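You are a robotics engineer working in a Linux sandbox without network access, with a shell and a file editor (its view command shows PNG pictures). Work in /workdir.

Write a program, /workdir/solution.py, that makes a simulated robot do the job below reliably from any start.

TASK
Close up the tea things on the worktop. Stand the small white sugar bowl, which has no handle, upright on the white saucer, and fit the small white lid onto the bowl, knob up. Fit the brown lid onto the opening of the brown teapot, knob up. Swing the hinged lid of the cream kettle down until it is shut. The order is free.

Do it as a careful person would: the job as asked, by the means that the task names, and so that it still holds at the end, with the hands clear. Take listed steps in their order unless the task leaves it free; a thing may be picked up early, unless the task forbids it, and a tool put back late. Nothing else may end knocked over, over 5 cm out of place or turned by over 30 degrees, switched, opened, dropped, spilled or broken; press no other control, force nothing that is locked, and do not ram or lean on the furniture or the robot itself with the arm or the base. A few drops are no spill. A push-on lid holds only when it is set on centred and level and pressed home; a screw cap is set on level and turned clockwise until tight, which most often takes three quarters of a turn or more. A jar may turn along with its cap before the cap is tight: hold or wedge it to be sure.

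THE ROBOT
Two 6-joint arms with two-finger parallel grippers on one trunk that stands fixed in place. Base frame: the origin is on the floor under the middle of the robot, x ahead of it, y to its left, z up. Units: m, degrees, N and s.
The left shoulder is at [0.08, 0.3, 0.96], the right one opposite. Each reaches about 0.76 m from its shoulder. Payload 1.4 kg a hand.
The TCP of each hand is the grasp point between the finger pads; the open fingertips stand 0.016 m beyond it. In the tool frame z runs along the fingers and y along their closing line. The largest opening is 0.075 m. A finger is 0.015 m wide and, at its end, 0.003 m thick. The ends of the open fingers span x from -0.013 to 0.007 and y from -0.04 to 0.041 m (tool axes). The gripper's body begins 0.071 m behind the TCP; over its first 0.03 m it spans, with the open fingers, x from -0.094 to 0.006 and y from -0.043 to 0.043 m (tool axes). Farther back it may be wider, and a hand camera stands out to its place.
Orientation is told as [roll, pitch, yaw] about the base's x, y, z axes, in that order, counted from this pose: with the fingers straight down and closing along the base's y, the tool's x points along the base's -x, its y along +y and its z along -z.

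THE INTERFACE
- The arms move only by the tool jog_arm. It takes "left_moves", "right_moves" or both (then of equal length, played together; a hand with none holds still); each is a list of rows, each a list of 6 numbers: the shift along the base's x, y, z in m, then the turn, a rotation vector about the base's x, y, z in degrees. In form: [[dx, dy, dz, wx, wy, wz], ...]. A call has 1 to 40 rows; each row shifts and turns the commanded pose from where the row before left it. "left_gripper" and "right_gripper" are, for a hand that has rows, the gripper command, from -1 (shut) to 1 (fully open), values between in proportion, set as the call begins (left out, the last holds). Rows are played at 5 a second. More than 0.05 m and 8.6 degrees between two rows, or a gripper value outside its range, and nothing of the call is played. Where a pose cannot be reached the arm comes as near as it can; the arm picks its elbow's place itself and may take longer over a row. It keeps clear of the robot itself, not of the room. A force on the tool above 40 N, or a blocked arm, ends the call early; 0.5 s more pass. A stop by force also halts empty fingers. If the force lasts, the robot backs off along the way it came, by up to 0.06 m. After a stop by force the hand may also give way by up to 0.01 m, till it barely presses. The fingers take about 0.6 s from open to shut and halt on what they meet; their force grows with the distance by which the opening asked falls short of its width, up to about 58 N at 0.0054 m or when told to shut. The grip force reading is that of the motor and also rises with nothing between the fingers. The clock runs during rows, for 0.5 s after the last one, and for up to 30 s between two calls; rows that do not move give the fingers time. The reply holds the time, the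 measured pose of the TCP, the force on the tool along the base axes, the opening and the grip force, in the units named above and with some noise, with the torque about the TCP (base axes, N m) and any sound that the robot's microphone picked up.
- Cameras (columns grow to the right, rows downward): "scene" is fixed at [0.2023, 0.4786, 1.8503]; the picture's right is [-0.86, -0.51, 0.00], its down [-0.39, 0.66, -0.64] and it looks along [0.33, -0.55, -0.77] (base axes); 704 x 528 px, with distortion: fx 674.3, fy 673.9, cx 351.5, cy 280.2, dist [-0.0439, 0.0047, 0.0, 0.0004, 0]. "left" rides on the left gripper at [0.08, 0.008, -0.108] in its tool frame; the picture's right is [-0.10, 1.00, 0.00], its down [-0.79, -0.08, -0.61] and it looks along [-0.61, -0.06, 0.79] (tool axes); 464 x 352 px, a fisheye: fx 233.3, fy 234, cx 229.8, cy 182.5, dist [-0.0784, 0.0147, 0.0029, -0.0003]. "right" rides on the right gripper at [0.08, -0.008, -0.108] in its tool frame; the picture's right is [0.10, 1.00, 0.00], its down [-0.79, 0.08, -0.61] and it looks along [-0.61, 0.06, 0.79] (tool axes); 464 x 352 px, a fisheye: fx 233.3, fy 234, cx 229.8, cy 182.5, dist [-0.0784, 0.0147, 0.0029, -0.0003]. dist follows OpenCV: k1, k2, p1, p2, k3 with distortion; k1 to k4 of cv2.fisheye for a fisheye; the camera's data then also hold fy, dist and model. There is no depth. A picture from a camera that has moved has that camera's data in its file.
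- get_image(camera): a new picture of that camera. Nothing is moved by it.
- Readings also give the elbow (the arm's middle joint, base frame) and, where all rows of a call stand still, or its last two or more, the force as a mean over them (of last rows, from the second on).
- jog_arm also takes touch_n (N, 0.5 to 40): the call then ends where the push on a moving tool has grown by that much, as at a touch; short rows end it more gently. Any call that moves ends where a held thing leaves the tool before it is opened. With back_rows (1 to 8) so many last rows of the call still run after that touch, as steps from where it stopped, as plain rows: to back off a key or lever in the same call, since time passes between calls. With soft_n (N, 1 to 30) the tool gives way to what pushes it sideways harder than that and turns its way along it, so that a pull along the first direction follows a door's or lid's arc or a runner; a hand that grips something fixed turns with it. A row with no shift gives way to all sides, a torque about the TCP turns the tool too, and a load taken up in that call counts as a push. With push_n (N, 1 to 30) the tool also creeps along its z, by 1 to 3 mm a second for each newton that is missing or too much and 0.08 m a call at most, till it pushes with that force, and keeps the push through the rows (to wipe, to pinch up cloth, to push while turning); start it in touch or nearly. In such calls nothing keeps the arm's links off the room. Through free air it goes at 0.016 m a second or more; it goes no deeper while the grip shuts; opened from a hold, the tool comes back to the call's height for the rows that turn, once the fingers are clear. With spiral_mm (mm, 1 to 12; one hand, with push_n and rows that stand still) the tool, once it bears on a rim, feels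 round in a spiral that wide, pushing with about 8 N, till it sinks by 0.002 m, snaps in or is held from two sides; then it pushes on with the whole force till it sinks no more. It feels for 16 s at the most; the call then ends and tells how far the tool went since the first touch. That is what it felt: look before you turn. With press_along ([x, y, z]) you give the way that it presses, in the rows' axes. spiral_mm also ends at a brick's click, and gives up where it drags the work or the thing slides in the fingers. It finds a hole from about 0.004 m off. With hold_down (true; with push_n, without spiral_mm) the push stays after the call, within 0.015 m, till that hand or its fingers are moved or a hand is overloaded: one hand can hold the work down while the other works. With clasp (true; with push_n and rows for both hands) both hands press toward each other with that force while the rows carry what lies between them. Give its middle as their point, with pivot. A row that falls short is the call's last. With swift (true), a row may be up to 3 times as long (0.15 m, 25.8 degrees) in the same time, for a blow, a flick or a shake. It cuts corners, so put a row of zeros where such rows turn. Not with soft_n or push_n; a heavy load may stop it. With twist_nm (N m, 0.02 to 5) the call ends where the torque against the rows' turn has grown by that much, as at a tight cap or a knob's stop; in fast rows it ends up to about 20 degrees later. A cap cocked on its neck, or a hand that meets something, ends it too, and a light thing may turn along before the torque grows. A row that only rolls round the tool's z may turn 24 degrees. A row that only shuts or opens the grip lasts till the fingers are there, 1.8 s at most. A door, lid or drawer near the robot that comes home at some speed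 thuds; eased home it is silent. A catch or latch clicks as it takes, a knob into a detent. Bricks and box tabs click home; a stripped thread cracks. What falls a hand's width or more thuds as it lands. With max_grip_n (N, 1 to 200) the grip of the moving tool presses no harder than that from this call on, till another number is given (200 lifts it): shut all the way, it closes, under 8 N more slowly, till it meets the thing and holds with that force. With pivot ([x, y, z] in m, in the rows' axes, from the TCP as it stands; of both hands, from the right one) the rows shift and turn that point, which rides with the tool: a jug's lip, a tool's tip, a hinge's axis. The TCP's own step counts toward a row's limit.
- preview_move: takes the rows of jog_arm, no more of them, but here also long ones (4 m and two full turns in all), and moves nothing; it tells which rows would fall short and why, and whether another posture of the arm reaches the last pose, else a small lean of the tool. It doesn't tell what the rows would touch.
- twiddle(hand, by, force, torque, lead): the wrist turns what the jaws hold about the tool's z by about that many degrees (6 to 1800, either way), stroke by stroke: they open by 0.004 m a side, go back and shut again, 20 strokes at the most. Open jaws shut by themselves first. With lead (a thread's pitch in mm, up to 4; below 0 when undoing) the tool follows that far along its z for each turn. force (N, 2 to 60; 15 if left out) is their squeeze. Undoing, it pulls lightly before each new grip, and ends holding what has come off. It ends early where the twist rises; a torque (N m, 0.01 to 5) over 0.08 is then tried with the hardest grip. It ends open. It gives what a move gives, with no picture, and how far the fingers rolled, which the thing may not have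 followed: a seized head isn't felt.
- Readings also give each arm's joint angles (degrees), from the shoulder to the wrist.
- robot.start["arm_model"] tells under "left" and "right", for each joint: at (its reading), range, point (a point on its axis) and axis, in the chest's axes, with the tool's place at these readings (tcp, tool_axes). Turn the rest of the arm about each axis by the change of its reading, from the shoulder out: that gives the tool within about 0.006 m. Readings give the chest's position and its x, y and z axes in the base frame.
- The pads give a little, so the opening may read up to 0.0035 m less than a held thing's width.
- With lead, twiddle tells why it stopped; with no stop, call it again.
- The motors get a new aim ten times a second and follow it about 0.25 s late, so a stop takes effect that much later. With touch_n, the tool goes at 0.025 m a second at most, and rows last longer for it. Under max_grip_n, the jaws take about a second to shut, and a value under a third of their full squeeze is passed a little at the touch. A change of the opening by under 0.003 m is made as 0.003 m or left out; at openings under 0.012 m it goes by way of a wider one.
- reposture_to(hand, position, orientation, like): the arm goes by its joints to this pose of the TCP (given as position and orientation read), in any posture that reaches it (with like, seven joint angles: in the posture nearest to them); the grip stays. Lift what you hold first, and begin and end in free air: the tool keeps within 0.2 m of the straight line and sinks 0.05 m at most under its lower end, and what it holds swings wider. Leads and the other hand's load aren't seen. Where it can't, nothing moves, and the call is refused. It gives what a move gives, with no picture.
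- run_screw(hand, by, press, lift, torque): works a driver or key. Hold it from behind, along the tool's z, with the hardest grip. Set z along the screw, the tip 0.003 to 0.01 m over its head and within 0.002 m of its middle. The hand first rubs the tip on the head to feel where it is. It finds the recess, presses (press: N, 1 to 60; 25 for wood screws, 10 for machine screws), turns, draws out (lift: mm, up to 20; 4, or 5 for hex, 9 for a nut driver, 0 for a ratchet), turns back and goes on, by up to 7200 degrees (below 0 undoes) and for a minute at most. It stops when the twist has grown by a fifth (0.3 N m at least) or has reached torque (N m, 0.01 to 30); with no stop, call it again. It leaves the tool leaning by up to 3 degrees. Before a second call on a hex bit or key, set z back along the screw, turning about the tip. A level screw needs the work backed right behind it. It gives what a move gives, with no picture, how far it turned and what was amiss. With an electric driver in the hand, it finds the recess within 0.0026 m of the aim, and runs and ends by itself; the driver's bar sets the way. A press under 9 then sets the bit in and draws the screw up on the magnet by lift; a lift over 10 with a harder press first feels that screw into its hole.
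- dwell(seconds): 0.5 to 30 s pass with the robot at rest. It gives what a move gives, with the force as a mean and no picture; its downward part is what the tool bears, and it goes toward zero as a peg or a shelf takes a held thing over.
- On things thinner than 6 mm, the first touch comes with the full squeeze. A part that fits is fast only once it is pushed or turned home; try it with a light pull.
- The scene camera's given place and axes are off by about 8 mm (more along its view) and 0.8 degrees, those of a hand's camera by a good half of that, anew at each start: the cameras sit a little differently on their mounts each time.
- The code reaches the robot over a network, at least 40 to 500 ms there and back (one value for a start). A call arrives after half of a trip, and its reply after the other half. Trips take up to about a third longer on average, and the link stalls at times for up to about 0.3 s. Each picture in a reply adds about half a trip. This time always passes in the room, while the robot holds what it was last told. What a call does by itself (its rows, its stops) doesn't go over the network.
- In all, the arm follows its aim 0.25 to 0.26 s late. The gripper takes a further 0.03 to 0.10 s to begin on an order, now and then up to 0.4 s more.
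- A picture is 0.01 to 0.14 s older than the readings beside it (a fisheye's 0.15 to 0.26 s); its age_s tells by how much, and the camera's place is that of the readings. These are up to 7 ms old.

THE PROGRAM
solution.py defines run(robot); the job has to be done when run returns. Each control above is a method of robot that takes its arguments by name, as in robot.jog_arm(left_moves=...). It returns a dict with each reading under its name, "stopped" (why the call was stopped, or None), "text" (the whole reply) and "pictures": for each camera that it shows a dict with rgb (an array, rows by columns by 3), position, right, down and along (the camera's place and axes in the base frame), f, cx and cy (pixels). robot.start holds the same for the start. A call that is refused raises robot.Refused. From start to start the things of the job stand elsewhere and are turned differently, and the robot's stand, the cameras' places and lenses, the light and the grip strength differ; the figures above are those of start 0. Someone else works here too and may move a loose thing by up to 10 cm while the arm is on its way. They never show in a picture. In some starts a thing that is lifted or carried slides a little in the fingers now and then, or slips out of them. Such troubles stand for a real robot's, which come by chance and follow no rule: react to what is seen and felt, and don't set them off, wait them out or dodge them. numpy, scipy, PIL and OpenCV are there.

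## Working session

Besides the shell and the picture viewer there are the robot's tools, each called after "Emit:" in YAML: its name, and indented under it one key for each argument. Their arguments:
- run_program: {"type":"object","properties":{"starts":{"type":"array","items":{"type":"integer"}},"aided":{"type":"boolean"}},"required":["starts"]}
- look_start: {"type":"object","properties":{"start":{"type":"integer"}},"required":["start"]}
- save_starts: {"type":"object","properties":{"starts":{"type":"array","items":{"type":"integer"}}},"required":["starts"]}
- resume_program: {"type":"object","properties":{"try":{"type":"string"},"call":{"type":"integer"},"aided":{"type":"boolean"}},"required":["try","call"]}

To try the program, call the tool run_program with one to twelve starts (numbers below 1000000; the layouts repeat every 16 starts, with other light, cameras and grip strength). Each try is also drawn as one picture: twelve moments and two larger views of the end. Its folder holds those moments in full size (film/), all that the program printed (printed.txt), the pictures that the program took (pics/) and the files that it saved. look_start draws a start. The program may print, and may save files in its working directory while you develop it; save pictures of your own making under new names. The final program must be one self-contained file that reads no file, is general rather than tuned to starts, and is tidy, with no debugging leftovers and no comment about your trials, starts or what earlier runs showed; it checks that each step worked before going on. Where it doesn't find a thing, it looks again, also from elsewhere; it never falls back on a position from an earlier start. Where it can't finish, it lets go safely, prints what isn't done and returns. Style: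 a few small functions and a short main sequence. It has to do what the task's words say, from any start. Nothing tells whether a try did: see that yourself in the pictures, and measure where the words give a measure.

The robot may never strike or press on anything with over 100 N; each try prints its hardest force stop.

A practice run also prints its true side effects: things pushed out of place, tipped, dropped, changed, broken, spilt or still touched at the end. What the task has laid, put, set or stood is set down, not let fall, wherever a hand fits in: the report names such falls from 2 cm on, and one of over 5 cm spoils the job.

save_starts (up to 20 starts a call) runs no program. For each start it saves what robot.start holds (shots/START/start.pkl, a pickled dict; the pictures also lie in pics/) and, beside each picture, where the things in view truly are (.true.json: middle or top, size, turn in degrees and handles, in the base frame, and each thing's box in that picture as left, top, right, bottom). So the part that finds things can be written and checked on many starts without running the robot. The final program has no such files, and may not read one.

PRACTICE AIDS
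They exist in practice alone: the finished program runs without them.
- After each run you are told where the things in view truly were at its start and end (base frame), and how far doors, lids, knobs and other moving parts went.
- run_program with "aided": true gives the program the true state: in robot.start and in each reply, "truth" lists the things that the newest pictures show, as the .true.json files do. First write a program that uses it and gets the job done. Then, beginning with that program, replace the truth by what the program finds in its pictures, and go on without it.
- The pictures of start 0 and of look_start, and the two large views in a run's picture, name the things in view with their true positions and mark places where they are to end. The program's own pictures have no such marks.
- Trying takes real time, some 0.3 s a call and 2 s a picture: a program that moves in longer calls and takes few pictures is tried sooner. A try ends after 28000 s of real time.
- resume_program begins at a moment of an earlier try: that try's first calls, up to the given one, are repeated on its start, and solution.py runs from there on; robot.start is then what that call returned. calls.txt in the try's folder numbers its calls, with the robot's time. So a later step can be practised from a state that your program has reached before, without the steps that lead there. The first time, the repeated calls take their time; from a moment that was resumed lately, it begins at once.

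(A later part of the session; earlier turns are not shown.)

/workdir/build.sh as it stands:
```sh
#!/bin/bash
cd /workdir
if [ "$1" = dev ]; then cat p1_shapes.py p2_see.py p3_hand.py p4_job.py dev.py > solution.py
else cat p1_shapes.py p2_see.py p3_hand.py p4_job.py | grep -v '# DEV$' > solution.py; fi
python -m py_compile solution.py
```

```bash
cd /workdir && cat p1_shapes.py; wc -l p*.py solution.py
```

```text
"""Close up the tea things: bowl on the saucer, both loose lids on, kettle shut.

All the things are turned bodies, so they are found by fitting their outlines to the edges in
the pictures. One Kalman filter holds their places together with the errors of the cameras and
of the arms' joints, so every picture also tells where the fingers truly are.
Units are metres and radians; poses are 4 x 4 matrices.
"""
import itertools

import cv2
import numpy as np
from scipy.spatial.transform import Rotation
from scipy.special import expit

DEG = np.pi / 180
UP = np.array([0.0, 0.0, 1.0])
SIDES = ("left", "right")
BOWL, SAUCER, WHITE_LID = "sugar bowl", "saucer", "white lid"
TEAPOT, BROWN_LID, KETTLE, KETTLE_LID = "teapot", "brown lid", "kettle", "kettle lid"
FINGERS = "fingers"
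CLEAREST_FIRST = (SAUCER, BOWL, WHITE_LID, TEAPOT, BROWN_LID, KETTLE, KETTLE_LID)


def millimetres(*numbers, per_point=2):
    return np.reshape(numbers, (-1, per_point)) / 1000


# (radius, height) from the middle of the foot, up the outside and back to the axis.
PROFILE = {
    KETTLE: millimetres(0, 0, 77, 0, 77, 16, 77.9, 16, 77.7, 30, 74.8, 60, 70.1, 100, 65.1, 148,
                        59.2, 191, 59.1, 195.5, 54.6, 195.7, 70, 40, 0, 40),
    TEAPOT: millimetres(0, 0, 44.9, 0, 47, 4.6, 52, 11.7, 61.3, 28.9, 66.4, 39, 70.2, 58.3, 66.6, 79.7,
                        63.3, 90.3, 58.6, 101.1, 50.6, 107.3, 43.1, 111.6, 41.5, 115.7, 38.7, 116,
                        38.9, 107.4, 60, 60, 0, 10),
    SAUCER: millimetres(0, 0, 36.2, 0, 43.6, 6, 67.2, 13.6, 67, 14.2, 38.1, 4.8, 0, 4.8),
    BOWL: millimetres(0, 0, 27.9, 0, 30.3, 4.5, 38.5, 17, 43.2, 25.5, 44.7, 34.6, 42.7, 44.9,
                      38.6, 57.2, 39.2, 63.7, 38.5, 65.6, 35.6, 65.7, 36, 58.1, 41, 34, 25, 6, 0, 6),
    WHITE_LID: millimetres(0, 0, 31.5, 0, 32.3, 6.7, 38.6, 8.2, 39, 8.9, 38.8, 10.1, 24.7, 15.6,
                           14.9, 17.7, 5.9, 19.4, 5.1, 23.6, 6.2, 25.9, 9.4, 30, 9.2, 33.9, 7.4, 35.7,
                           0, 36.1),
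    BROWN_LID: millimetres(0, 0, 36.2, 0, 35.6, 6.6, 42.4, 7.5, 42.6, 8, 42.5, 8.9, 34.8, 13.1,
                           26.3, 17.4, 15.8, 20.2, 6, 22.8, 4.8, 27.6, 6.4, 29.7, 9.4, 33.6, 8.8, 37.1,
                           6.9, 39, 0, 39.4),
    KETTLE_LID: millimetres(0, -6.9, 52.7, -6.9, 52.8, -3.5, 58.7, -3.5, 57.9, 1.5, 40, 5.7, 0, 9),
}
KNOB_PROFILE = millimetres(0, 7, 5.6, 7, 5.1, 14.3, 7.1, 16.5, 11.2, 19.4, 11.5, 23.7, 9, 26, 0, 27.1)
RADIUS = {name: profile[:, 0].max() for name, profile in PROFILE.items()}
HEIGHT = {name: profile[:, 1].max() for name, profile in PROFILE.items()}
COLOUR = {KETTLE: "cream", TEAPOT: "brown", SAUCER: "white", BOWL: "white", WHITE_LID: "white",
          BROWN_LID: "brown", KETTLE_LID: "dark", FINGERS: "dark"}
# How well an outline of each colour must match before it counts as found.
CONVINCING = {"white": 0.45, "brown": 0.3, "cream": 0.23, "dark": 0.28}
WORKTOP_HEIGHT = 0.91
# The worktop is searched patch by patch, round these points.
WORKTOP_TILES = [(x, y, WORKTOP_HEIGHT)
                 for x in np.arange(0.38, 0.82, 0.13) for y in np.arange(-0.5, 0.35, 0.13)]
# The hinge on the kettle; the cut-off front and the knob on its lid, whose x points to the hinge.
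HINGE_RADIUS, HINGE_HEIGHT = 0.0626, 0.199
KETTLE_LID_FRONT, KNOB_FOOT, KNOB_HEIGHT = -0.042, np.array([-0.012, 0, 0]), 0.022
# What each loose thing goes on, and how high its foot then is over that thing's foot.
SEAT = {BROWN_LID: (TEAPOT, 0.1083), BOWL: (SAUCER, 0.005), WHITE_LID: (BOWL, 0.0583)}
# How far off the middle of its seat it may seem when it sits well.
PLAY = {BROWN_LID: 0.007, BOWL: 0.01, WHITE_LID: 0.007}
# Where it is pinched, as (radius, height), and the point between the pads that goes there.
PINCH = {BROWN_LID: (0, 0.0356), BOWL: (0.0373, 0.055), WHITE_LID: (0, 0.0316)}
PAD = np.array([0, 0, 0.009])
# Weights in newtons, and how far a shoulder sags for each metre of reach.
WEIGHT = {BROWN_LID: 1.0, BOWL: 1.5, WHITE_LID: 0.7}
SAG = 2 * DEG
FULL_OPENING = 0.075
HOVER = 0.035
# With the fingers pitched further forward, the hand's camera would touch the worktop.
FLATTEST = 58 * DEG
# Places of the hands, as (x, y, z, pitch in degrees): out of the way, and to look from.
REST = {"left": (0.24, 0.50, 1.08, 32), "right": (0.30, -0.31, 1.10, 32)}
OVERVIEWS = {"left": [(0.33, 0.20, 1.10, 32), (0.40, 0.16, 1.17, 58), (0.36, 0.30, 1.16, 38)],
             "right": [(0.33, -0.24, 1.10, 32), (0.40, -0.18, 1.17, 58), (0.30, -0.12, 1.16, 38)]}

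# Edge of the shut +y finger as its own camera sees it, in the tool frame: from the root along
# the pad to the tip and back along the outside.
FINGER = millimetres(-46, 2, -32, -17.3, 0, 0.6, -4.2, 0.1, 15.7, 6.1, 0.2, 15.7, 7.1, 2.5, 15.1,
                     7, 7.2, -11, 7, 16, -38, 7, 27, -64, per_point=3)


def turn(vector):
    return cv2.Rodrigues(np.asarray(vector, float))[0]


def turn_between(start, end):
    """Rotation vector, in the base frame, that takes one pose's axes to the other's."""
    return Rotation.from_matrix(end[:3, :3] @ start[:3, :3].T).as_rotvec()


def frame(place=(0, 0, 0), axes=np.eye(3)):
    pose = np.eye(4)
    pose[:3, :3], pose[:3, 3] = axes, place
    return pose


def inverse(pose):
    return frame(-pose[:3, :3].T @ pose[:3, 3], pose[:3, :3].T)


def apply(pose, points):
    return points @ pose[:3, :3].T + pose[:3, 3]


def unit(vectors):
    return vectors / (np.linalg.norm(vectors, axis=-1, keepdims=True) + 1e-12)


def raised(pose, height):
    return frame(height * UP) @ pose


def miss(place, goal):
    """Level distance and height of one place from another."""
    gap = place - goal
    return np.hypot(*gap[:2]), gap[2]


def best_of(rated, count):
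    """The best few of (rating, item) pairs, without their ratings."""
    return [item for _, item in sorted(rated, key=lambda pair: -pair[0])[:count]]


def hand_axes(pitch, yaw, roll=0.0):
    """Tool axes with the fingers pitched forward from straight down, heading along yaw."""
    return turn([0, 0, yaw]) @ turn([0, -pitch, 0]) @ turn([roll, 0, 0]) @ np.diag([-1.0, 1, -1])


def read_pose(reading, side):
    roll, pitch, yaw = np.radians(reading[side + "_orientation"])
    return frame(reading[side + "_position"], hand_axes(-pitch, yaw, roll))


def picture_pose(picture):
    axes = np.transpose([picture["right"], picture["down"], picture["along"]])
    return frame(picture["position"], Rotation.from_matrix(axes).as_matrix())


def hidden_by(profile, points, eye):
    """Which points a turned body hides from the eye (all in the body's frame)."""
    low, rise = profile[:-1], np.diff(profile, axis=0)
    height = np.where(np.abs(rise[:, 1]) < 1e-6, 1e-6, rise[:, 1])
    sight = eye - points
    radius = low[:, 0] + rise[:, 0] / height * (points[:, 2:] - low[:, 1])
    flare = rise[:, 0] / height * sight[:, 2:]
    a = (sight[:, :2] ** 2).sum(1)[:, None] - flare ** 2
    b = (points[:, :2] * sight[:, :2]).sum(1)[:, None] - radius * flare
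    c = (points[:, :2] ** 2).sum(1)[:, None] - radius ** 2
    square = b * b - a * c
    along = (-b + np.multiply.outer([1, -1], np.sqrt(np.abs(square)))) / a
    share = (points[:, 2:] + along * sight[:, 2:] - low[:, 1]) / height
    return ((square > 0) & (along > 1e-3) & (along < 1) & (share >= 0) & (share <= 1)).any((0, 2))


def outline(profile, eye, step):
    """Points, a step apart, on the visible outline of a turned body, and its normals there."""
    run = np.diff(profile, axis=0)
    normal = unit(run[:, ::-1] * [1, -1])
    reach, bearing = np.hypot(*eye[:2]), np.arctan2(eye[1], eye[0])
    rows = []
    for i, (radius, height) in enumerate(profile[:-1]):
        level = normal[i] @ (radius, height - eye[2])
        if abs(level) < abs(normal[i, 0]) * reach:
            count = max(1, round(np.linalg.norm(run[i]) / step))
            swing = np.arccos(level / (normal[i, 0] * reach))
            rows += [[*(profile[i] + run[i] * (k + 0.5) / count), *normal[i], bearing + sign * swing]
                     for k in range(count) for sign in (1, -1)]
        if i and normal[i - 1] @ run[i] < 0:
            angle = np.arange(0, 2 * np.pi, step / radius)
            sight = np.c_[reach * np.cos(angle) - radius, np.full_like(angle, eye[2] - height)]
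            below, above = sight @ normal[i - 1], sight @ normal[i]
            blend = unit(np.outer(abs(above), normal[i - 1]) + np.outer(abs(below), normal[i]))
            rows += [[radius, height, *blend[k], bearing + angle[k]]
                     for k in np.flatnonzero(below * above < 0)]
    radius, height, out, up, angle = np.reshape(rows, (-1, 5)).T
    points = np.c_[radius * np.cos(angle), radius * np.sin(angle), height]
    normals = np.c_[out * np.cos(angle), out * np.sin(angle), up]
    seen = ~hidden_by(profile, points + 2e-4 * normals, eye)
    return points[seen], normals[seen]


def kettle_lid_outline(eye, step):
    """The outline of a dome whose front is cut off, and of the knob on it."""
    dome, dome_normals = outline(PROFILE[KETTLE_LID], eye, step)
    knob, knob_normals = outline(KNOB_PROFILE, eye - KNOB_FOOT, step / 2)
    behind_knob = hidden_by(KNOB_PROFILE, dome - KNOB_FOOT, eye - KNOB_FOOT)
    keep = np.r_[(dome[:, 0] > KETTLE_LID_FRONT) & ~behind_knob,
                 ~hidden_by(PROFILE[KETTLE_LID], knob + KNOB_FOOT, eye)]
    return np.r_[dome, knob + KNOB_FOOT][keep], np.r_[dome_normals, knob_normals][keep]


def finger_edges(opening):
    """The two fingers' edges at this opening, in the tool frame."""
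    return [(FINGER + [0, opening / 2, 0]) * [1, sign, 1] for sign in (1, -1)]


def finger_outline(opening, eye):
    """Points on the outline of the fingers' front parts, and the normals there."""
    points, normals = [], []
    for sign, edge in zip((1, -1), finger_edges(opening)):
        for start, end in zip(edge[:-2], edge[1:-1]):
            count = int(np.clip(np.linalg.norm(end - start) / 0.002, 2, 10))
            points += [start + (end - start) * (k + 0.5) / count for k in range(count)]
            normals += [sign * unit(np.cross(eye - start, end - start))] * count
    return np.array(points), np.array(normals)


class Arm:
    """Kinematics of one arm, and the pose of its camera on the tool."""

    JOINTS = [0, 1, 3, 4, 5, 6]

    def __init__(self, start, side):
        model, chest = start["arm_model"][side], np.array(start["chest position"])
        self.side = side
        self.rest = np.radians(model["at"])[self.JOINTS]
        self.low, self.high = np.radians(model["range"])[self.JOINTS].T
        self.points = np.array(model["point"])[self.JOINTS] + chest
        self.axes = unit(np.array(model["axis"])[self.JOINTS])
        self.tool = frame(model["tcp"] + chest,
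                          Rotation.from_matrix(np.transpose(model["tool_axes"])).as_matrix())
        self.mount = inverse(read_pose(start, side)) @ picture_pose(start["pictures"][side])

    def read_joints(self, reading):
        return np.radians(reading[self.side + "_joint angles"])[self.JOINTS]

    def links(self, joints):
        poses = [np.eye(4)]
        for point, axis, angle in zip(self.points, self.axes, joints - self.rest):
            axes = turn(axis * angle)
            poses.append(poses[-1] @ frame(point - axes @ point, axes))
        return poses[1:]

    def pose(self, joints):
        return self.links(joints)[-1] @ self.tool

    def slopes(self, joints):
        """How the tool's place and its turn change with each joint, one row for each."""
        links = self.links(joints)
        place = (links[-1] @ self.tool)[:3, 3]
        axes = [link[:3, :3] @ axis for link, axis in zip(links, self.axes)]
        levers = [place - apply(link, point) for link, point in zip(links, self.points)]
        return np.c_[np.cross(axes, levers), axes]

    def step_toward(self, joints, start, goal, damping=0.005):
        """Change of the joints that takes the tool about from one pose to the other."""
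        weight = np.repeat([1, 0.2], 3)
        slope = self.slopes(joints) * weight
        error = np.r_[(goal - start)[:3, 3], turn_between(start, goal)] * weight
        return np.linalg.solve(slope @ slope.T + damping ** 2 * np.eye(6), slope @ error)

    def solve(self, goal):
        """Joints for a pose, elbow up and ranges not considered; None if it is too far."""
        joints = np.radians([0, 25, 90, 40, 90, 0])
        for _ in range(40):
            step = self.step_toward(joints, self.pose(joints), goal)
            joints = joints + step * min(1, 0.3 / (np.abs(step).max() + 1e-12))
            if np.abs(step).max() < 1e-5:
                return joints
        return None

    def stretch(self, goal):
        """Joints for a pose, with the fingers pitched further forward if it is too far otherwise."""
        for extra in np.radians(range(20)):
            joints = self.solve(goal @ frame(axes=turn([0, -extra, 0])))
            if joints is not None and joints[2] > 23 * DEG:
                return joints
        return None

    def heading(self, place):
        return np.arctan2(*(place - self.points[0])[1::-1])

    def reaches(self, goal, elbow):
        joints = self.solve(goal)
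        return (joints is not None and joints[2] > elbow
                and np.all((joints > self.low + 5 * DEG) & (joints < self.high - 5 * DEG)))

    def pointing_at(self, place, pitch):
        """Pose with the fingers in the arm's own upright plane."""
        return frame(place, hand_axes(pitch, self.heading(place)))

    def least_pitch(self, *places):
        """How far forward the fingers must point to get to all these places, with the elbow
        well bent if that can be."""
        for elbow, pitch in itertools.product(np.radians([32, 24]), np.radians(range(30, 105, 2))):
            if all(self.reaches(self.pointing_at(place, pitch), elbow) for place in places):
                return pitch
        return np.pi
   291 p1_shapes.py
   445 p2_see.py
   116 p3_hand.py
   384 p4_job.py
  1228 solution.py
  2464 total
```

```bash
cd /workdir && cat p2_see.py
```

```text
class View:
    """One picture: its lens, its colours and the readings that go with it."""

    def __init__(self, camera, picture, joints=None, opening=None):
        self.camera, self.picture, self.joints, self.opening = camera, picture, joints, opening
        self.pose = picture_pose(picture)
        self.rgb = cv2.GaussianBlur(picture["rgb"].astype(np.float32), (0, 0), 0.6)
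        log = np.log(cv2.GaussianBlur(self.rgb, (0, 0), 0.8) + 4)
        self.tone = np.dstack([log.mean(2), log[..., 0] - log[..., 1], log[..., 1] - log[..., 2]])
        rows, columns = np.indices(log.shape[:2])
        height, width = rows.shape
        self.clear = np.zeros(rows.shape, np.float32)
        self.clear[4:-4, 4:-4] = 1
        if camera in SIDES:
            self.clear *= np.hypot(columns - width / 2, rows - height / 2) < width / 2
            self.clear *= rows < 0.74 * height
        self.unmasked = self.clear.copy()
        self.likeness, self.seen = {}, set()

    def pixels(self, points):
        """Where points given in the camera's frame show in the picture."""
        lens, k = self.picture, self.picture["dist"]
        off_axis = np.hypot(points[..., 0], points[..., 1]) + 1e-9
        angle = np.arctan2(off_axis, points[..., 2])
        if lens["model"] == "fisheye":
            radius, terms = np.minimum(angle, 1.5), [k[3], k[2], k[1], k[0], 1]
        else:
            radius, terms = np.tan(np.minimum(angle, 1.0)), [k[4], k[1], k[0], 1]
        scale = radius * np.polyval(terms, radius ** 2) / off_axis
        return points[..., :2] * scale[..., None] * [lens["f"], lens["fy"]] + [lens["cx"], lens["cy"]]

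    def pixels_and_normals(self, points, normals):
        """Pixels of outline points given in the camera's frame, and the outward directions."""
        pixels = self.pixels(points)
        along = unit(self.pixels(points + 1e-3 * np.cross(normals, points)) - pixels)
        return pixels, along[..., ::-1] * [-1, 1]

    @staticmethod
    def sample(image, pixels):
        grid = pixels.reshape(-1, pixels.shape[-2], 2).astype(np.float32)
        values = cv2.remap(image, grid[..., 0], grid[..., 1], cv2.INTER_LINEAR)
        return values.reshape(pixels.shape[:-1] + image.shape[2:])

    def mask_fingers(self, tool_in_camera):
        for edge in finger_edges(self.opening):
            corners = [self.pixels(apply(tool_in_camera, edge)).round().astype(np.int32)]
            cv2.fillPoly(self.clear, corners, 0)
            cv2.polylines(self.clear, corners, True, 0, 9)

    def rate_colours(self, wood):
        """How much each pixel looks like each material, judged against the worktop's wood."""
        light, red, _ = np.moveaxis(self.tone - wood, 2, 0)
        self.likeness = {
            "white": expit((-red - 0.06) / 0.02) * expit((light + 0.45) / 0.12),
            "cream": expit((-red - 0.04) / 0.02),
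            "brown": expit((red + 0.02) / 0.02) * expit((-light - 0.15) / 0.06),
            "dark": expit((-red - 0.02) / 0.02) * expit((-light - 0.3) / 0.08),
        }

    def visible(self, name, pixels):
        return self.sample(self.unmasked if name == FINGERS else self.clear, pixels)

    def rate_outline(self, name, pixels, normals, gap):
        """Share of an outline with the right colour just inside and another just outside."""
        inside, outside = pixels - gap * normals, pixels + gap * normals
        change = (self.sample(self.tone, inside) - self.sample(self.tone, outside)) * [1, 3, 2]
        contrast = np.minimum(np.linalg.norm(change, axis=-1) / 0.25, 1)
        alike = [self.sample(self.likeness[COLOUR[name]], where) for where in (inside, outside)]
        clear = self.visible(name, pixels)
        merit = clear * alike[0] * contrast * (1 - 0.4 * alike[1])
        return merit.sum(-1) / np.maximum(clear.sum(-1), 0.6 * clear.shape[-1])

    def find_edges(self, pixels, normals, reach):
        """Offset of the likeliest edge along each normal, and a weight for its clearness."""
        steps = np.arange(-reach - 1, reach + 1.01, 0.5)
        line = pixels[:, None] + steps[:, None] * normals[:, None]
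        across = normals[:, None, ::-1] * [1, -1]
        colour = sum(self.sample(self.rgb, line + k * across) for k in (-1, 0, 1)) / 3
        change = colour[:, 2:] - colour[:, :-2]
        grey = change.mean(2, keepdims=True)
        slope = np.sqrt(grey[..., 0] ** 2 + 4 * ((change - grey) ** 2).sum(2))
        slope /= colour.mean((1, 2))[:, None] + 8
        before, peak, after, steps = slope[:, :-2], slope[:, 1:-1], slope[:, 2:], steps[2:-2]
        merit = np.minimum(peak, 0.2) * (peak > before) * (peak >= after) * np.exp(-(steps / reach) ** 2)
        best = np.arange(len(pixels)), merit.argmax(1)
        bend = np.minimum(before[best] - 2 * peak[best] + after[best], -1e-9)
        offset = steps[best[1]] + 0.25 * np.clip((before[best] - after[best]) / bend, -1, 1)
        return offset, np.clip((peak[best] - 0.02) / 0.05, 0, 1) * (merit[best] > 0)


class World:
    """Kalman filter over the things' poses and the errors of the cameras and joints.

    A thing is (x, y, z, tilt, tilt) in the base frame, or relative to the hand that holds it.
    The kettle's lid is (bearing of its hinge, angle by which it is open).
    """

    def __init__(self, arms):
        self.arms, self.slots, self.held, self.wood, self.last_joints = arms, {}, {}, {}, {}
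        self.state, self.spread, self.known, self.aligned = np.zeros(0), np.zeros((0, 0)), set(), set()
        for name in PROFILE:
            self.assume(name, np.zeros(2 if name == KETTLE_LID else 5), 1.0)
        self.assume("scene", np.zeros(6), [0.006, 0.006, 0.011] + [0.45 * DEG] * 3)
        for side in SIDES:
            self.assume(side, np.zeros(6), [0.004, 0.004, 0.007] + [0.3 * DEG] * 3)
            self.assume(side + " joints", np.zeros(6), np.radians([0.6, 1.7, 1.6, 2.6, 1.6, 1.8]))

    def assume(self, key, mean, deviation):
        """Start this part of the estimate afresh."""
        if key not in self.slots:
            self.slots[key] = np.arange(len(mean)) + len(self.state)
            self.state = np.r_[self.state, mean]
            self.spread = np.pad(self.spread, (0, len(mean)))
        slot = self.slots[key]
        self.state[slot] = mean
        self.spread[slot, :] = self.spread[:, slot] = 0
        self.spread[slot, slot] = np.square(deviation)

    def assume_standing(self, name, place, leeway):
        """Start afresh with a thing about upright here; on the worktop it is quite level."""
        settled = [3e-4, 2e-3, 2e-3] if place[2] == WORKTOP_HEIGHT else [0.003, 3 * DEG, 3 * DEG]
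        self.held.pop(name, None)
        self.assume(name, [*place, 0, 0], [leeway, leeway, *settled])

    def assume_held(self, name, side, tool):
        """From now on a thing rides with this tool, and may slide or swing about its pads."""
        pads = frame(apply(tool, PAD), np.transpose([np.cross(tool[:3, 1], UP), tool[:3, 1], UP]))
        pads[:3, :3] = Rotation.from_matrix(pads[:3, :3]).as_matrix()
        self.held[name] = side, inverse(tool) @ pads, inverse(pads) @ self.pose(name)
        self.assume(name, np.zeros(5), [0.002, 0.002, 0.002, 3 * DEG, 3 * DEG])

    def loosen(self, key, deviation):
        self.spread[self.slots[key], self.slots[key]] += np.square(deviation)

    def value(self, key, state=None):
        return (self.state if state is None else state)[self.slots[key]]

    def things(self):
        return [name for name in CLEAREST_FIRST if name in self.known]

    def offsets(self, side, tool, state=None):
        """The errors of an arm's joints; its shoulder sags as the tool goes farther out."""
        reach, _ = miss(tool[:3, 3], self.arms[side].points[0])
        return self.value(side + " joints", state) + [0, SAG * (reach - 0.4), 0, 0, 0, 0]

    def true_pose(self, side, joints, pose, state=None):
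        """Where something on the tool truly is that is read to be at this pose."""
        tool = self.arms[side].pose(joints)
        return self.arms[side].pose(joints + self.offsets(side, tool, state)) @ inverse(tool) @ pose

    def pose(self, name, state=None):
        """A thing's pose in the base frame, or in the tool frame while it is held."""
        value = self.value(name, state)
        if name == KETTLE_LID:
            return self.kettle_lid_pose(*value, state)
        pose = frame(value[:3], turn([*value[3:], 0]))
        return self.held[name][1] @ pose @ self.held[name][2] if name in self.held else pose

    def kettle_lid_pose(self, bearing, angle, state=None):
        kettle = self.pose(KETTLE, state) @ frame(axes=turn(bearing * UP))
        hinge = frame([HINGE_RADIUS, 0, HINGE_HEIGHT], turn([0, angle, 0]))
        return kettle @ hinge @ frame([-HINGE_RADIUS, 0, 0])

    def place(self, name):
        return self.pose(name)[:3, 3]

    def seat(self, name):
        """Where a loose thing's foot belongs."""
        base, height = SEAT[name]
        return apply(self.pose(base), height * UP)

    def in_camera(self, view, names, state):
        """Poses in the camera's frame of things, of the fingers or of the "base"."""
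        error = self.value(view.camera, state)
        from_given = inverse(frame(error[:3], turn(error[3:])))
        from_tool, given = None, view.pose
        if view.camera in SIDES:
            from_tool = from_given @ inverse(self.arms[view.camera].mount)
            given = self.true_pose(view.camera, view.joints, given, state)
        from_base = from_given @ inverse(given)
        parents = {FINGERS: from_tool, "base": from_base}
        return [parents[name] if name in parents else
                (from_tool if name in self.held else from_base) @ self.pose(name, state)
                for name in names]

    def slopes(self, function, view, name, state):
        """Derivatives of something that depends on how a thing lies before a camera."""
        now = function(state)
        slope = np.zeros((len(now), len(state)))
        keys = {view.camera, view.camera + " joints", name, KETTLE if name == KETTLE_LID else name}
        for i in np.concatenate([self.slots[key] for key in keys if key in self.slots]):
            slope[:, i] = (function(state + 1e-6 * (np.arange(len(state)) == i)) - now) / 1e-6
        return slope

    def outline(self, view, name, state, coarse=False):
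        """Points and normals of a thing's outline in its own frame, and its pose to the camera."""
        pose, = self.in_camera(view, [name], state)
        eye = inverse(pose)[:3, 3]
        if name == FINGERS:
            return *finger_outline(view.opening, eye), pose
        step = RADIUS[name] / 9 if coarse else max(0.0015, 0.008 * np.linalg.norm(eye))
        if name == KETTLE_LID:
            return *kettle_lid_outline(eye, step), pose
        return *outline(PROFILE[name], eye, step), pose

    def marks(self, view, name, state):
        """Outline points of a thing (own frame) that the picture should show, their pixels and
        normals, and the share of the whole outline that they are."""
        points, normals, pose = self.outline(view, name, state)
        if len(points) == 0:
            return points, None, None, 0.0
        points_seen = apply(pose, points)
        pixels, normals = view.pixels_and_normals(points_seen, normals @ pose[:3, :3].T)
        seen = view.visible(name, pixels) > 0.99
        others = [other for other in self.things() if other != name and self.in_sight(view, other)]
        for other, there in zip(others, self.in_camera(view, others, state)):
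            back = inverse(there)
            seen &= ~hidden_by(PROFILE[other], apply(back, points_seen), back[:3, 3])
        return points[seen], pixels[seen], normals[seen], seen.mean()

    def in_sight(self, view, name):
        return name not in self.held or self.held[name][0] == view.camera

    def support(self, view, name, state):
        """Share of a thing's visible outline that lies on edges of the picture."""
        points, pixels, normals, share = self.marks(view, name, state)
        if len(points) < 12:
            return 0.0
        offset, weight = view.find_edges(pixels, normals, 2)
        return np.mean(np.sqrt(weight) * np.exp(-(offset / 1.2) ** 2)) * min(1, share / 0.4)

    def fit(self, view, name, state):
        """State and spread once a thing's outline is drawn onto the edges near it."""
        prior = np.linalg.inv(self.spread)
        for reach in (4, 3, 2, 2):
            points, pixels, normals, _ = self.marks(view, name, state)
            if len(points) < 12:
                return self.state, self.spread

            def seen(guess):
                return apply(self.in_camera(view, [name], guess)[0], points)

            offset, weight = view.find_edges(pixels, normals, reach)
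            slope = self.slopes(lambda guess: (view.pixels(seen(guess)) * normals).sum(1),
                                view, name, state)
            # Neighbouring points err together, and the whole outline may look a little swollen.
            weight *= 100 / (20 + len(points))
            swell = np.hypot(0.3, 3e-4 * view.picture["f"] / np.linalg.norm(seen(state).mean(0)))
            step = np.zeros_like(state)
            for _ in range(5):
                robust = weight / (1 + ((offset - slope @ step) / (reach / 3)) ** 2)
                trust = np.diag(robust) - np.outer(robust, robust) / (robust.sum() + swell ** -2)
                spread = np.linalg.inv(prior + slope.T @ trust @ slope)
                step = spread @ (slope.T @ trust @ offset + prior @ (self.state - state))
            state = state + step
        return state, (spread + spread.T) / 2

    def spot(self, view, name):
        """Rating and state where a thing's outline best matches, within the uncertainty."""
        points, normals, pose = self.outline(view, name, self.state, coarse=True)
        if len(points) < 8:
            return 0.0, self.state
        middle, points, normals = points.mean(0), apply(pose, points), normals @ pose[:3, :3].T
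        slope = self.slopes(lambda state: apply(self.in_camera(view, [name], state)[0], middle),
                            view, name, self.state)
        spread = slope @ self.spread @ slope.T
        gap = max(2.5, 0.002 * view.picture["f"] / np.linalg.norm(points.mean(0)))
        pixels, normals = view.pixels_and_normals(points, normals)
        if view.visible(name, pixels).mean() < 0.2:
            return 0.0, self.state
        # Sideways steps come first, so that the last axis only changes the apparent size.
        sight = unit(points.mean(0))
        across = unit(np.cross(sight, [0, 1, 0]))
        basis = np.transpose([across, np.cross(sight, across), sight])
        axes = (basis @ np.linalg.cholesky(basis.T @ spread @ basis + 1e-9 * np.eye(3))).T
        counts = [int(3 * np.abs(view.pixels(points + axis) - pixels).max() / gap + 0.5)
                  for axis in axes]
        grid = np.stack(np.meshgrid(*(np.linspace(-3, 3, 2 * n + 1) * (n > 0) for n in counts)), -1)
        grid = grid[np.linalg.norm(grid, axis=-1) < 3.5]
        shifts = (grid @ axes)[:, None]
        merit = np.concatenate([view.rate_outline(name, view.pixels(points + part), normals, gap)
                                for part in np.array_split(shifts, len(shifts) // 5000 + 1)])
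        best = np.argmax(merit - 0.004 * (grid ** 2).sum(1))
        return merit[best], self.state + self.spread @ slope.T @ np.linalg.solve(spread, shifts[best, 0])

    def match(self, view, name, state):
        """Fit from a rough match: its quality (0 to 1), the new state and the new spread."""
        state, spread = self.fit(view, name, state)
        change = state - self.state
        surprise = change @ np.linalg.solve(self.spread, change)
        return self.support(view, name, state) * (surprise < 40), state, spread

    def track(self, view, name, closely=False):
        """Correct the estimate if the thing shows about where it is expected."""
        rating, state = self.spot(view, name)
        quality, state, spread = self.match(view, name, state) if rating > 0.2 else (0, None, None)
        self.note = (rating, quality, None)  # DEV
        if closely and rating > 0.05 and quality < 0.75:
            shifted = self.match_shifted(view, name)
            self.note = (rating, quality, shifted[0])  # DEV
            if shifted[0] > max(quality + 0.1, 0.6):
                quality, state, spread = shifted
        if quality > 0.42:
            self.state, self.spread = state, spread
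        return quality > 0.42

    def match_shifted(self, view, name):
        """The best match of a thing that has been nudged, has swung in the fingers or sits askew."""
        before, rough, found = (self.state.copy(), self.spread.copy()), [], [(0, None, None)]
        key = KETTLE if name == KETTLE_LID else name
        value, swings, deviation = self.value(key), [(0, 0)], [0.006, 0.006, 0, 0, 0]
        if name in self.held:
            swings = itertools.product(np.radians([-7, 0, 7]), np.radians(range(-21, 22, 7)))
            deviation = [0.003, 0.002, 0.004, 4 * DEG, 4 * DEG]
        elif not self.stands_low(key):
            swings = itertools.product(np.radians([-10, 0, 10]), repeat=2)
            deviation = [0.004, 0.004, 0.002, 3 * DEG, 3 * DEG]
        self.loosen(key, deviation)
        for swing in swings:
            self.state[self.slots[key]] = value + [0, 0, 0, *swing]
            rough.append(self.spot(view, name))
        for state in best_of([item for item in rough if item[0] > 0.3], 5):
            self.state[self.slots[key]] = self.value(key, state)
            found.append(self.match(view, name, state))
        self.state, self.spread = before
        return max(found, key=lambda match: match[0])

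    def rate(self, view, name):
        """How well the colours along a thing's outline suit the estimate."""
        points, normals, pose = self.outline(view, name, self.state, coarse=True)
        pixels, normals = view.pixels_and_normals(apply(pose, points), normals @ pose[:3, :3].T)
        return view.rate_outline(name, pixels, normals, 2.5) if len(points) else 0.0

    def standing_guesses(self, view, name, places):
        """The best few fits in one picture of a thing on the worktop or on its seat."""
        guesses, rough = [(place, 0.03) for place in places], []
        if name in SEAT and SEAT[name][0] in self.known:
            guesses.append((self.seat(name), 0.006))
        for guess in guesses:
            self.assume_standing(name, *guess)
            rating, state = self.spot(view, name)
            if rating > 0.35 and self.is_possible(name, state):
                rough.append((rating, (state, guess)))
        fits = []
        for state, guess in best_of(rough, 4):
            self.assume_standing(name, *guess)
            fits.append((view, *self.match(view, name, state)[1:]))
        return fits

    def kettle_lid_guesses(self, views):
        """For several angles of the kettle's lid, the bearings that suit the pictures best."""
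        guesses = []
        for angle in np.radians([2, 25, 50, 70, 80, 90]):
            rough = []
            for bearing in np.radians(range(0, 360, 10)):
                self.assume(KETTLE_LID, [bearing, angle], 5 * DEG)
                rough.append((sum(self.rate(view, KETTLE_LID) for view in views), self.state.copy()))
            guesses += [(None, state, self.spread.copy()) for state in best_of(rough, 2)]
        return guesses

    def search(self, views, name, witnesses=1, places=WORKTOP_TILES):
        """Find a thing anew. The guess that the pictures bear out best wins, if enough of them do."""
        self.known.discard(name)
        best = 0, self.state.copy(), self.spread.copy()
        self.tried = []  # DEV
        if name == KETTLE_LID:
            guesses = self.kettle_lid_guesses(views) if KETTLE in self.known else []
        else:
            guesses = [guess for view in views[-3:]
                       for guess in self.standing_guesses(view, name, places)]
        for source, self.state, self.spread in guesses:
            for view in views:
                if view is not source:
                    self.track(view, name)
            scores = sorted((self.rate(view, name) * self.support(view, name, self.state)
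                             for view in views), reverse=True)
            self.tried.append((np.round(scores[:3], 2), self.value(name)[:3]))  # DEV
            enough = CONVINCING[COLOUR[name]]
            if scores[0] > enough and scores[witnesses - 1] > enough / 2 and sum(scores[:3]) > best[0]:
                best = sum(scores[:3]), self.state, self.spread
                self.known.add(name)
        _, self.state, self.spread = best
        return name in self.known

    def observe(self, view, target=None):
        """Correct the estimate from a picture; returns the things that were seen.

        If the target is not among them, the arm may have sagged, so that is tried as well.
        """
        before = self.state.copy(), self.spread.copy()
        outcomes = [(self.track_all(view, target), self.state, self.spread)]
        if target in self.known - outcomes[0][0] and view.camera in SIDES:
            self.state, self.spread = before
            self.loosen(view.camera + " joints", 0.7 * DEG)
            outcomes.append((self.track_all(view, target), self.state, self.spread))
        seen, self.state, self.spread = max(outcomes, key=lambda outcome: len(outcome[0]))
        self.sagged = len(outcomes) > 1 and seen is outcomes[1][0]  # DEV
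        return seen

    def track_all(self, view, target):
        """Track every known thing in one picture; returns those that showed."""
        seen = set()
        self.notes = {}  # DEV
        for name in self.things():
            if self.in_sight(view, name):
                held = name in self.held
                if name != KETTLE_LID:
                    self.loosen(name, [5e-4] * 3 + [DEG] * 2 if held else [2e-4] * 2 + [0] * 3)
                if self.track(view, name, closely=held or name == target or self.stands_low(name)):
                    seen.add(name)
                self.notes[name] = self.note  # DEV
        return seen

    def stands_low(self, name):
        return self.place(name)[2] < WORKTOP_HEIGHT + 0.01

    def is_possible(self, name, state):
        """Whether a thing would be within the robot's area and not inside another as high."""
        place = self.pose(name, state)[:3, 3]
        gaps = {other: miss(place, self.place(other)) for other in self.known - set(self.held)}
        distance = min(miss(place, arm.points[0])[0] for arm in self.arms.values())
        return (distance < (0.68 if name in SEAT else 0.85)
                and all(off > RADIUS[name] + RADIUS[other] - 0.02 or abs(high) > 0.002
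                        for other, (off, high) in gaps.items()))

    def prepare(self, view):
        """Let the joints' errors drift with their travel, and rate the picture's colours."""
        if view.camera in SIDES:
            travel = np.linalg.norm(view.joints - self.last_joints.get(view.camera, view.joints))
            self.loosen(view.camera + " joints", 0.004 * travel + 0.04 * DEG)
            self.last_joints[view.camera] = view.joints
        if view.camera not in self.wood:
            grid = np.stack(np.meshgrid(np.arange(0.36, 0.7, 0.01), np.arange(-0.4, 0.3, 0.01),
                                        WORKTOP_HEIGHT), -1).reshape(-1, 3)
            pixels = view.pixels(apply(self.in_camera(view, ["base"], self.state)[0], grid))
            tones = view.sample(view.tone, pixels[view.sample(view.clear, pixels) > 0.99])
            warmth = tones[:, 1] + tones[:, 2]
            self.wood[view.camera] = np.median(tones[warmth > np.percentile(warmth, 35)], 0)
        view.rate_colours(self.wood[view.camera])
        if view.camera in SIDES:
            if view.camera not in self.aligned and view.opening > 0.03 and self.track(view, FINGERS):
                self.aligned.add(view.camera)
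            view.mask_fingers(self.in_camera(view, [FINGERS], self.state)[0])
```

```bash
cd /workdir && mkdir -p v1_parts && cp p1_shapes.py p2_see.py p3_hand.py p4_job.py v1_parts/ && ./build.sh dev && cat tr.sh sm.sh off.py
```

```text
#!/bin/bash
# tr.sh RUN [from-line-pattern]
f=$(ls -d /workdir/runs/$1*|head -1)/trace.txt
grep -v '^ *File\|^    [~a-z_]\|^ *[~^][~^]*$' $f | sed -n "/${2:-.}/,\$p" | sed 's/<put_on//; s/  */ /g; s/\[ /[/g' | cut -c1-${W:-200}
#!/bin/bash
# sm.sh RUNPREFIX : summary of the runs
for r in /workdir/runs/$1*; do echo "== $(basename $r)"; grep -h 'SETBACK\|TRUE-MOVED\|FINAL\|Error\|heard\|unknown: {' $r/trace.txt | sed 's/  */ /g; s/\[ /[/g; s/; the commanded pose is now the measured one//; s/to seat//' | cut -c1-${W:-150}; done
import pickle,glob,time,json,sys
exec(open('p1_shapes.py').read()); exec(open('p2_see.py').read())
np.set_printoptions(precision=2,suppress=True,linewidth=190)
TN={'sugar bowl':BOWL,'saucer':SAUCER,'sugar bowl lid':WHITE_LID,'teapot lid':BROWN_LID,'teapot':TEAPOT}
def truth(things):
    T={TN[t['name']]:np.r_[t['centre'][:2],t['foot_top_z'][0]] for t in things if t['name'] in TN}
    for t in things:
        if t['name']=='kettle lid': T[KETTLE]=np.r_[t['pivot'][:2],.91]-[0,HINGE_RADIUS,0]
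    return T
def overlay(world,view,names=None,S=2,state=None):
    im=cv2.resize(view.picture['rgb'],None,fx=S,fy=S,interpolation=cv2.INTER_CUBIC).copy()
    for n in names or [t for t in world.things() if world.in_sight(view,t)]+(['fingers'] if view.camera in SIDES else []):
        for u in world.marks(view,n,world.state if state is None else state)[1]: cv2.circle(im,tuple(np.round((u+.5)*S-.5).astype(int).tolist()),1,(0,255,0),-1)
    return im[::-1,::-1] if view.camera in SIDES else im
def montage(ims,cols,path='v/a.png'):
    ims=list(ims); h=max(i.shape[0] for i in ims); w=max(i.shape[1] for i in ims)
    ims=[np.pad(i,((0,h-i.shape[0]),(0,w-i.shape[1]),(0,0))) for i in ims]
    while len(ims)%cols: ims.append(ims[0]*0)
    cv2.imwrite(path,np.vstack([np.hstack(ims[i:i+cols]) for i in range(0,len(ims),cols)])[:,:,::-1])
def load_run(path):
    st,log=pickle.load(open(path+'/log.pkl','rb'))
    arms={k:Arm(st,k) for k in SIDES}; out=[]; last=st
    for k,side,p,R,r in log:
        if k=='jog': last=r
        else:
            for cam,pic in r['pictures'].items():
                v=View(cam,pic,*( (arms[cam].read_joints(last),last[cam+'_gripper_width']) if cam in SIDES else ()))
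                v.truth=r.get('truth',[]); v.reading=last; out.append(v)
    return st,arms,out
def crop(W,v,n,size=450,state=None,pad=1.25,gamma=.8):
    state=W.state if state is None else state
    px=W.marks(v,n,state)[1]; c=(px.min(0)+px.max(0))/2; h=np.ptp(px,axis=0).max()/2*pad; S=size/2/h
    M=np.array([[S,0,size/2-S*c[0]],[0,S,size/2-S*c[1]]]); im=cv2.warpAffine(v.picture['rgb'],M,(size,size),flags=cv2.INTER_CUBIC)
    im=(255*(im/255.)**gamma).astype(np.uint8)
    for u in px: cv2.circle(im,tuple(np.round(M@[*u,1]).astype(int).tolist()),1,(0,255,0),-1)
    return im[::-1,::-1] if v.camera in SIDES else im
def load_log(run):
    st,L=pickle.load(open(glob.glob(f'runs/{run}*/log.pkl')[0],'rb')); return st,L,World({k:Arm(st,k) for k in SIDES})
def restore(W,e):
    W.state,W.spread,W.known,W.held,W.wood=e['state'].copy(),e['spread'].copy(),set(e['known']),dict(e['held']),dict(e['wood']); W.aligned=set(SIDES)
    v=View(e['camera'],e['picture'],e['joints'],e['opening']); v.rate_colours(W.wood[v.camera])
    if v.camera in SIDES: v.mask_fingers(W.in_camera(v,[FINGERS],W.state)[0])
    return v
def zoom(W,v,names,size=(600,450),pad=1.3,gamma=.7,dots=True,label=''):
    px=np.vstack([W.marks(v,n,W.state)[1] for n in names]); 
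    if len(px)<3: px=np.array([[0,0],v.rgb.shape[1::-1]])
    c=(px.min(0)+px.max(0))/2; S=min(np.array(size)/(np.ptp(px,axis=0)*pad+10))
    M=np.array([[S,0,size[0]/2-S*c[0]],[0,S,size[1]/2-S*c[1]]]); im=cv2.warpAffine(v.picture['rgb'],M,size,flags=cv2.INTER_CUBIC)
    im=(255*(im/255.)**gamma).astype(np.uint8)
    for k,n in enumerate(names if dots else []):
        for u in W.marks(v,n,W.state)[1]: cv2.circle(im,tuple(np.round(M@[*u,1]).astype(int).tolist()),1,[(0,255,0),(0,200,255),(255,0,255)][k%3],-1)
    im=(im[::-1,::-1] if v.camera in SIDES else im).copy(); cv2.putText(im,label,(5,20),0,.6,(255,255,0),2); return im
```

Emit:
run_program:
  starts: [1023]
  aided: true

```text
start 1023: the program ran to its end; ended at 460 s after 264 calls; force stops 0; side effects: none; picture: runs/034_start1023/film.png
truly, at the start (base frame, m): sugar bowl middle [0.55, 0.08, 0.942], turned 90.0 degrees; saucer middle [0.4, -0.086, 0.919], turned 5.0 degrees; sugar bowl lid middle [0.446, 0.067, 0.928], turned -4.0 degrees; teapot lid middle [0.371, -0.291, 0.93], turned -41.0 degrees; teapot middle [0.646, -0.153, 0.969], turned -161.0 degrees; kettle lid middle [0.699, 0.103, 1.166], turned to 81.8 degrees (shut 0.0, open 82.0); top pantry counter drawer middle [0.575, -0.119, 0.778], slid to 0.0 (shut 0.0, open 0.475); mug middle [0.85, -0.182, 0.957], turned 90.0 degrees; sponge middle [0.478, 0.19, 0.926]; kettle middle [0.7, 0.081, 1.008], turned 90.0 degrees; second pantry counter drawer middle [0.575, -0.119, 0.634], slid to 0.0 (shut 0.0, open 0.475)
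truly, at the end (base frame, m): sugar bowl middle [0.398, -0.086, 0.947], turned 75.0 degrees; saucer middle [0.4, -0.086, 0.919], turned 5.0 degrees; sugar bowl lid middle [0.399, -0.087, 0.991], turned -22.0 degrees; teapot lid middle [0.645, -0.153, 1.039], turned -25.0 degrees; teapot middle [0.646, -0.153, 0.969], turned -161.0 degrees; kettle lid middle [0.7, 0.053, 1.109], turned to -0.0 degrees (shut 0.0, open 82.0); sponge middle [0.478, 0.19, 0.926]
truly, parts that move: kettle lid turns from 0 (shut) to 82 (open) degrees: 81.8 at the start, 0 to 81.8 on the way, -0 at the end; top pantry counter drawer slides from 0 (shut) to 475 (open) mm: 0 at the start, 0 to 0 on the way, 0 at the end; second pantry counter drawer slides from 0 (shut) to 475 (open) mm: 0 at the start, 0 to 0 on the way, 0 at the end; kettle switch turns from 0 (shut) to 14 (open) degrees: 0 at the start, 0 to 0 on the way, 0 at the end
All done.
pics 77 cpu 30
```

```bash
cd /workdir && W=170 ./tr.sh 034 'come_down_on' | grep -v '^#.*view' | sed -n 1,75p
```

```text
#68 t162 r travel<come_down_on p [339 -287 999] o [0 -56 4] w45.0 
 look15 r sau+76,83 sug+39,77 whi+71,92 tea+81,91 bro+72,83 ket+56,84 kl+26,83 miss [-5. 0.8 -2.6] c0.1 
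#71 t167 r nudge<come_down_on p [367 -292 985] o [0 -57 4] w45.0 
 look16 r sau+71,77 sug+44,87 whi+67,82 tea+71,94 bro+73,84 ket+56,82 kl+27,88 miss [1.6 -1.3 2.4] c0.0 
#74 t170 r nudge<come_down_on p [365 -292 966] o [-1 -57 4] w45.0 
 look17 r sau+60,69>70 sug+48,83 whi+48,76 tea+76,94 bro+64,80 ket+57,83 kl+23,88 miss [-1.1 -1.3 0.4] c0.0 
#77 t174 r nudge<come_down_on p [365 -291 955] o [-1 -57 4] w45.0 
 look18 r sau+54,78 sug+45,83 whi+59,78 tea+79,95 bro+60,81 ket+58,84 kl+23,87 miss [-0.3 -1. 0.9] c0.1 
#80 t177 r nudge<come_down_on p [365 -289 949] o [-1 -57 5] w45.0 
 look19 r sau+50,82 sug+51,86 whi+66,82 tea+78,93 bro+59,74>76 ket+60,87 kl-18,0 miss [-0.8 0.7 1.3] c0.0 
#83 t180 r grip<pick_up p [365 -289 949] o [-1 -57 5] w18.3 
 look20 r sau+51,83 sug+53,83 whi+68,83 tea+72,86 bro+71,86 ket+59,83 kl+23,85 miss [-0.4 1.3 1. ] c0.0 
 held brown lid to seat [-275.7 -131.3 -107.4] tilt [-1. -0.1] TRUE [-272 -135 -108] 0 inhand [-0.8 0.8 0.5] [-0.1 -0.9]
#86 t186 r travel<carry p [367 -289 1093] o [-1 -56 5] w18.3 
 look21 r sau+97,91 sug+49,82 whi+90,87 tea+64,88 bro+53,82 ket+58,83 kl+39,88 miss [0.3 -0.2 2.2] c0.1 
 held brown lid to seat [-274.7 -130.8 37.2] tilt [-0.4 -0. ] TRUE [-271 -136 36] 0 inhand [-1. 0.9 0.4] [0. -0.9]
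#89 t196 r travel<carry p [641 -160 1103] o [-1 -57 17] w18.3 
 look22 r tea+77,79 bro+62,90 ket+46,79 kl+42,86 miss [2. -3.6 9.5] c0.1 
 held brown lid to seat [5. -1.8 44.6] tilt [-1.2 -0.2] TRUE [4 -2 45] 0 inhand [-1.1 0.8 0.4] [-0.1 -0.9]
 look23 r tea+74,75 bro+60,92 ket+48,80 kl+43,87 miss [1.7 -3.8 9.5] c0.0 
 held brown lid to seat [4.8 -1.9 44.7] tilt [-1.1 -0.1] TRUE [4 -2 45] 0 inhand [-1.2 0.8 0.4] [-0.1 -0.8]
#94 t202 r nudge<lower_onto_seat p [636 -156 1070] o [0 -54 17] w18.3 
 look24 r sug+32,55>55 tea+56,71>69 bro+64,91 ket+45,80 kl+43,90 miss [-1.4 2.1 -16.5] c0.1 
 held brown lid to seat [-2.3 1.8 11.2] tilt [2.1 0.6] TRUE [-2 2 11] 3 inhand [-1.4 0.8 0.3] [-0.2 -0.5]
#97 t205 r nudge<lower_onto_seat p [636 -156 1079] o [0 -56 17] w18.3 
 look25 r sug+28,45>0 tea+68,74>73 bro+62,90 ket+46,82 kl+44,87 miss [-0.3 2.3 -7.2] c0.2 
 held brown lid to seat [-0.9 2.3 20.8] tilt [0.8 0.1] TRUE [-1 2 21] 2 inhand [-1.4 0.8 0.4] [-0. -0.7]
#100 t209 r nudge<lower_onto_seat p [637 -158 1078] o [-1 -56 17] w18.3 
 look26 r sug-27,39>0 tea+62,75>75 bro+58,91 ket+46,79 kl+42,87 miss [-0.5 1.4 4. ] c0.0 
 held brown lid to seat [-0.6 1.4 20. ] tilt [0. 0.] TRUE [-1 2 20] 1 inhand [-1.5 0.7 0.4] [-0. -0.9]
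#103 t212 r nudge<lower_onto_seat p [637 -158 1075] o [-1 -56 17] w18.3 
 look27 r sug+27,43>0 tea+64,74>74 bro+60,92 ket+45,80 kl+46,88 miss [-0.5 1.4 1. ] c0.0 
 held brown lid to seat [-0.5 1.4 17. ] tilt [0.1 0.1] TRUE [-1 2 17] 1 inhand [-1.5 0.8 0.4] [-0. -0.8]
#106 t215 r nudge<lower_onto_seat p [638 -159 1076] o [-1 -56 17] w18.3 
 look28 r sug-26,41>0 tea+61,75 bro+53,91 ket+45,80 kl+42,89 miss [0. 1.4 1. ] c0.1 
 held brown lid to seat [-0.1 1.5 17. ] tilt [0. 0.] TRUE [0 2 17] 1 inhand [-1.5 0.8 0.3] [-0. -0.8]
#109 t218 r nudge<lower_onto_seat p [638 -160 1073] o [-1 -56 16] w18.3 
 look29 r sug-25,34>0 tea+62,74>74 bro+59,92 ket+43,79 kl+46,88 miss [0.5 -0. -1.5] c0.1 
 held brown lid to seat [0.3 -0.1 14.4] tilt [0.3 0.1] TRUE [0 0 15] 1 inhand [-1.5 0.8 0.3] [-0. -0.6]
#112 t222 r nudge<lower_onto_seat p [638 -161 1060] o [-1 -58 16] w18.3 
 look30 r sug-24,41>0 tea+61,61>51 bro+46,84 ket+42,79 kl+40,95 miss [0.5 -1.1 3.8] c0.0 
 held brown lid to seat [1.3 -1.1 1. ] tilt [-1. -0.2] TRUE [1 -1 1] 1 inhand [-1.5 0.8 0.4] [-0. -0.7]
#115 t225 r grip<let_go p [639 -161 1060] o [-1 -58 16] w38.3 
#116 t228 r travel<let_go p [610 -167 1069] o [-1 -56 16] w38.3 
 look31 r sug+37,68>72 tea+59,69>69 bro+50,91 ket+45,81 kl+44,89 miss [0.3 -0.8 -8.8] c0.0 
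#119 t232 r travel<let_go p [586 -172 1082] o [-1 -56 16] w38.3 
 look32 r sug+45,79 tea+58,75>69 bro+45,86 ket+50,82 kl+45,87 miss [1. -0.1 -3.3] c0.0 
 LEFT brown lid to seat [1.3 0. 0.2] tilt [-1.9 -0.7] TRUE [2 1 1] 0
#122 t234 r grip<withdraw p [586 -172 1082] o [-1 -56 16] w38.3 
#123 t240 r travel<withdraw p [295 -301 1100] o [1 -30 0] w38.3 
#124 t241 r grip<withdraw p [295 -300 1100] o [1 -30 0] w75.0 
 look33 s sau+94,97 sug+83,94 whi+85,90 tea+66,81 bro+47,60 ket+65,85 kl+78,77 
#126 t246 l travel<survey p [317 212 1091] o [-1 -26 -15] w74.7 
 look34 l sau+96,99 sug+67,86 whi+89,88 tea+32,49>49 ket+52,79 kl+76,91 miss [-0.7 1.6 1. ] c0.1 
#129 t252 l travel<survey p [226 490 1071] o [-1 -26 52] w74.7 
#130 t254 r travel<survey p [324 -233 1099] o [1 -30 15] w75.0 
 look35 r sau+95,97 sug+59,80 whi+89,87 tea+68,82 bro+55,91 ket+42,78 miss [-1.3 -0.5 1.5] c0.1 
#133 t258 r travel<survey p [296 -302 1099] o [1 -31 0] w75.0 
 SURVEYED done: ['kettle lid', 'brown lid'] unknown: set()
#134 t262 l travel<pick_up p [318 212 1092] o [-1 -26 -15] w74.7 
 look36 l sau+96,98 sug+70,84 whi+88,86 tea+32,44>42 ket+53,77 kl+65,86 miss [0.4 1.4 1.6] c0.0 
#137 t266 l grip<pick_up p [318 211 1092] o [-1 -26 -16] w31.7 
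#138 t270 l travel<come_down_on p [515 66 1029] o [-2 -32 -23] w31.7 
 look37 l sau+95,96 sug+79,91 whi+60,88 tea+68,81 bro-30,28 ket+47,81 miss [3.1 -0.8 3.4] c0.1 
#141 t274 l nudge<come_down_on p [530 57 996] o [-1 -31 -24] w31.7 
 look38 l sau+82,87 sug+76,89 whi+63,78 tea+64,82 bro-16,0 ket+40,78 miss [-1. 0.2 -2.2] c0.0 
#144 t278 l nudge<come_down_on p [533 55 978] o [-2 -31 -24] w31.7 
 look39 l sau+79,89 sug+72,86 whi+71,82 tea+55,89 ket+41,62>60 miss [1. -1.4 -2.4] c0.0 
#147 t282 l nudge<come_down_on p [532 55 966] o [-2 -31 -24] w31.7 
 look40 l sau+78,83 sug+70,80 whi+76,79 tea+58,90 ket+37,52>53 miss [0.7 -1.6 -2.8] c0.0 
#150 t285 l nudge<come_down_on p [532 55 959] o [-2 -31 -24] w31.7 
 look41 l sau+77,82 sug+64,78 whi+77,79 tea+54,91 ket+34,49>49 miss [0.5 -1.5 -3.4] c0.1 
#153 t288 l nudge<come_down_on p [531 57 958] o [-2 -30 -23] w31.7 
 look42 l sau+79,81 sug+68,82 whi+75,79 tea+56,89 ket+33,48>48 miss [-1.1 -1.2 -4.3] c0.1 
#156 t291 l nudge<come_down_on p [532 57 962] o [-2 -31 -23] w31.7 
```

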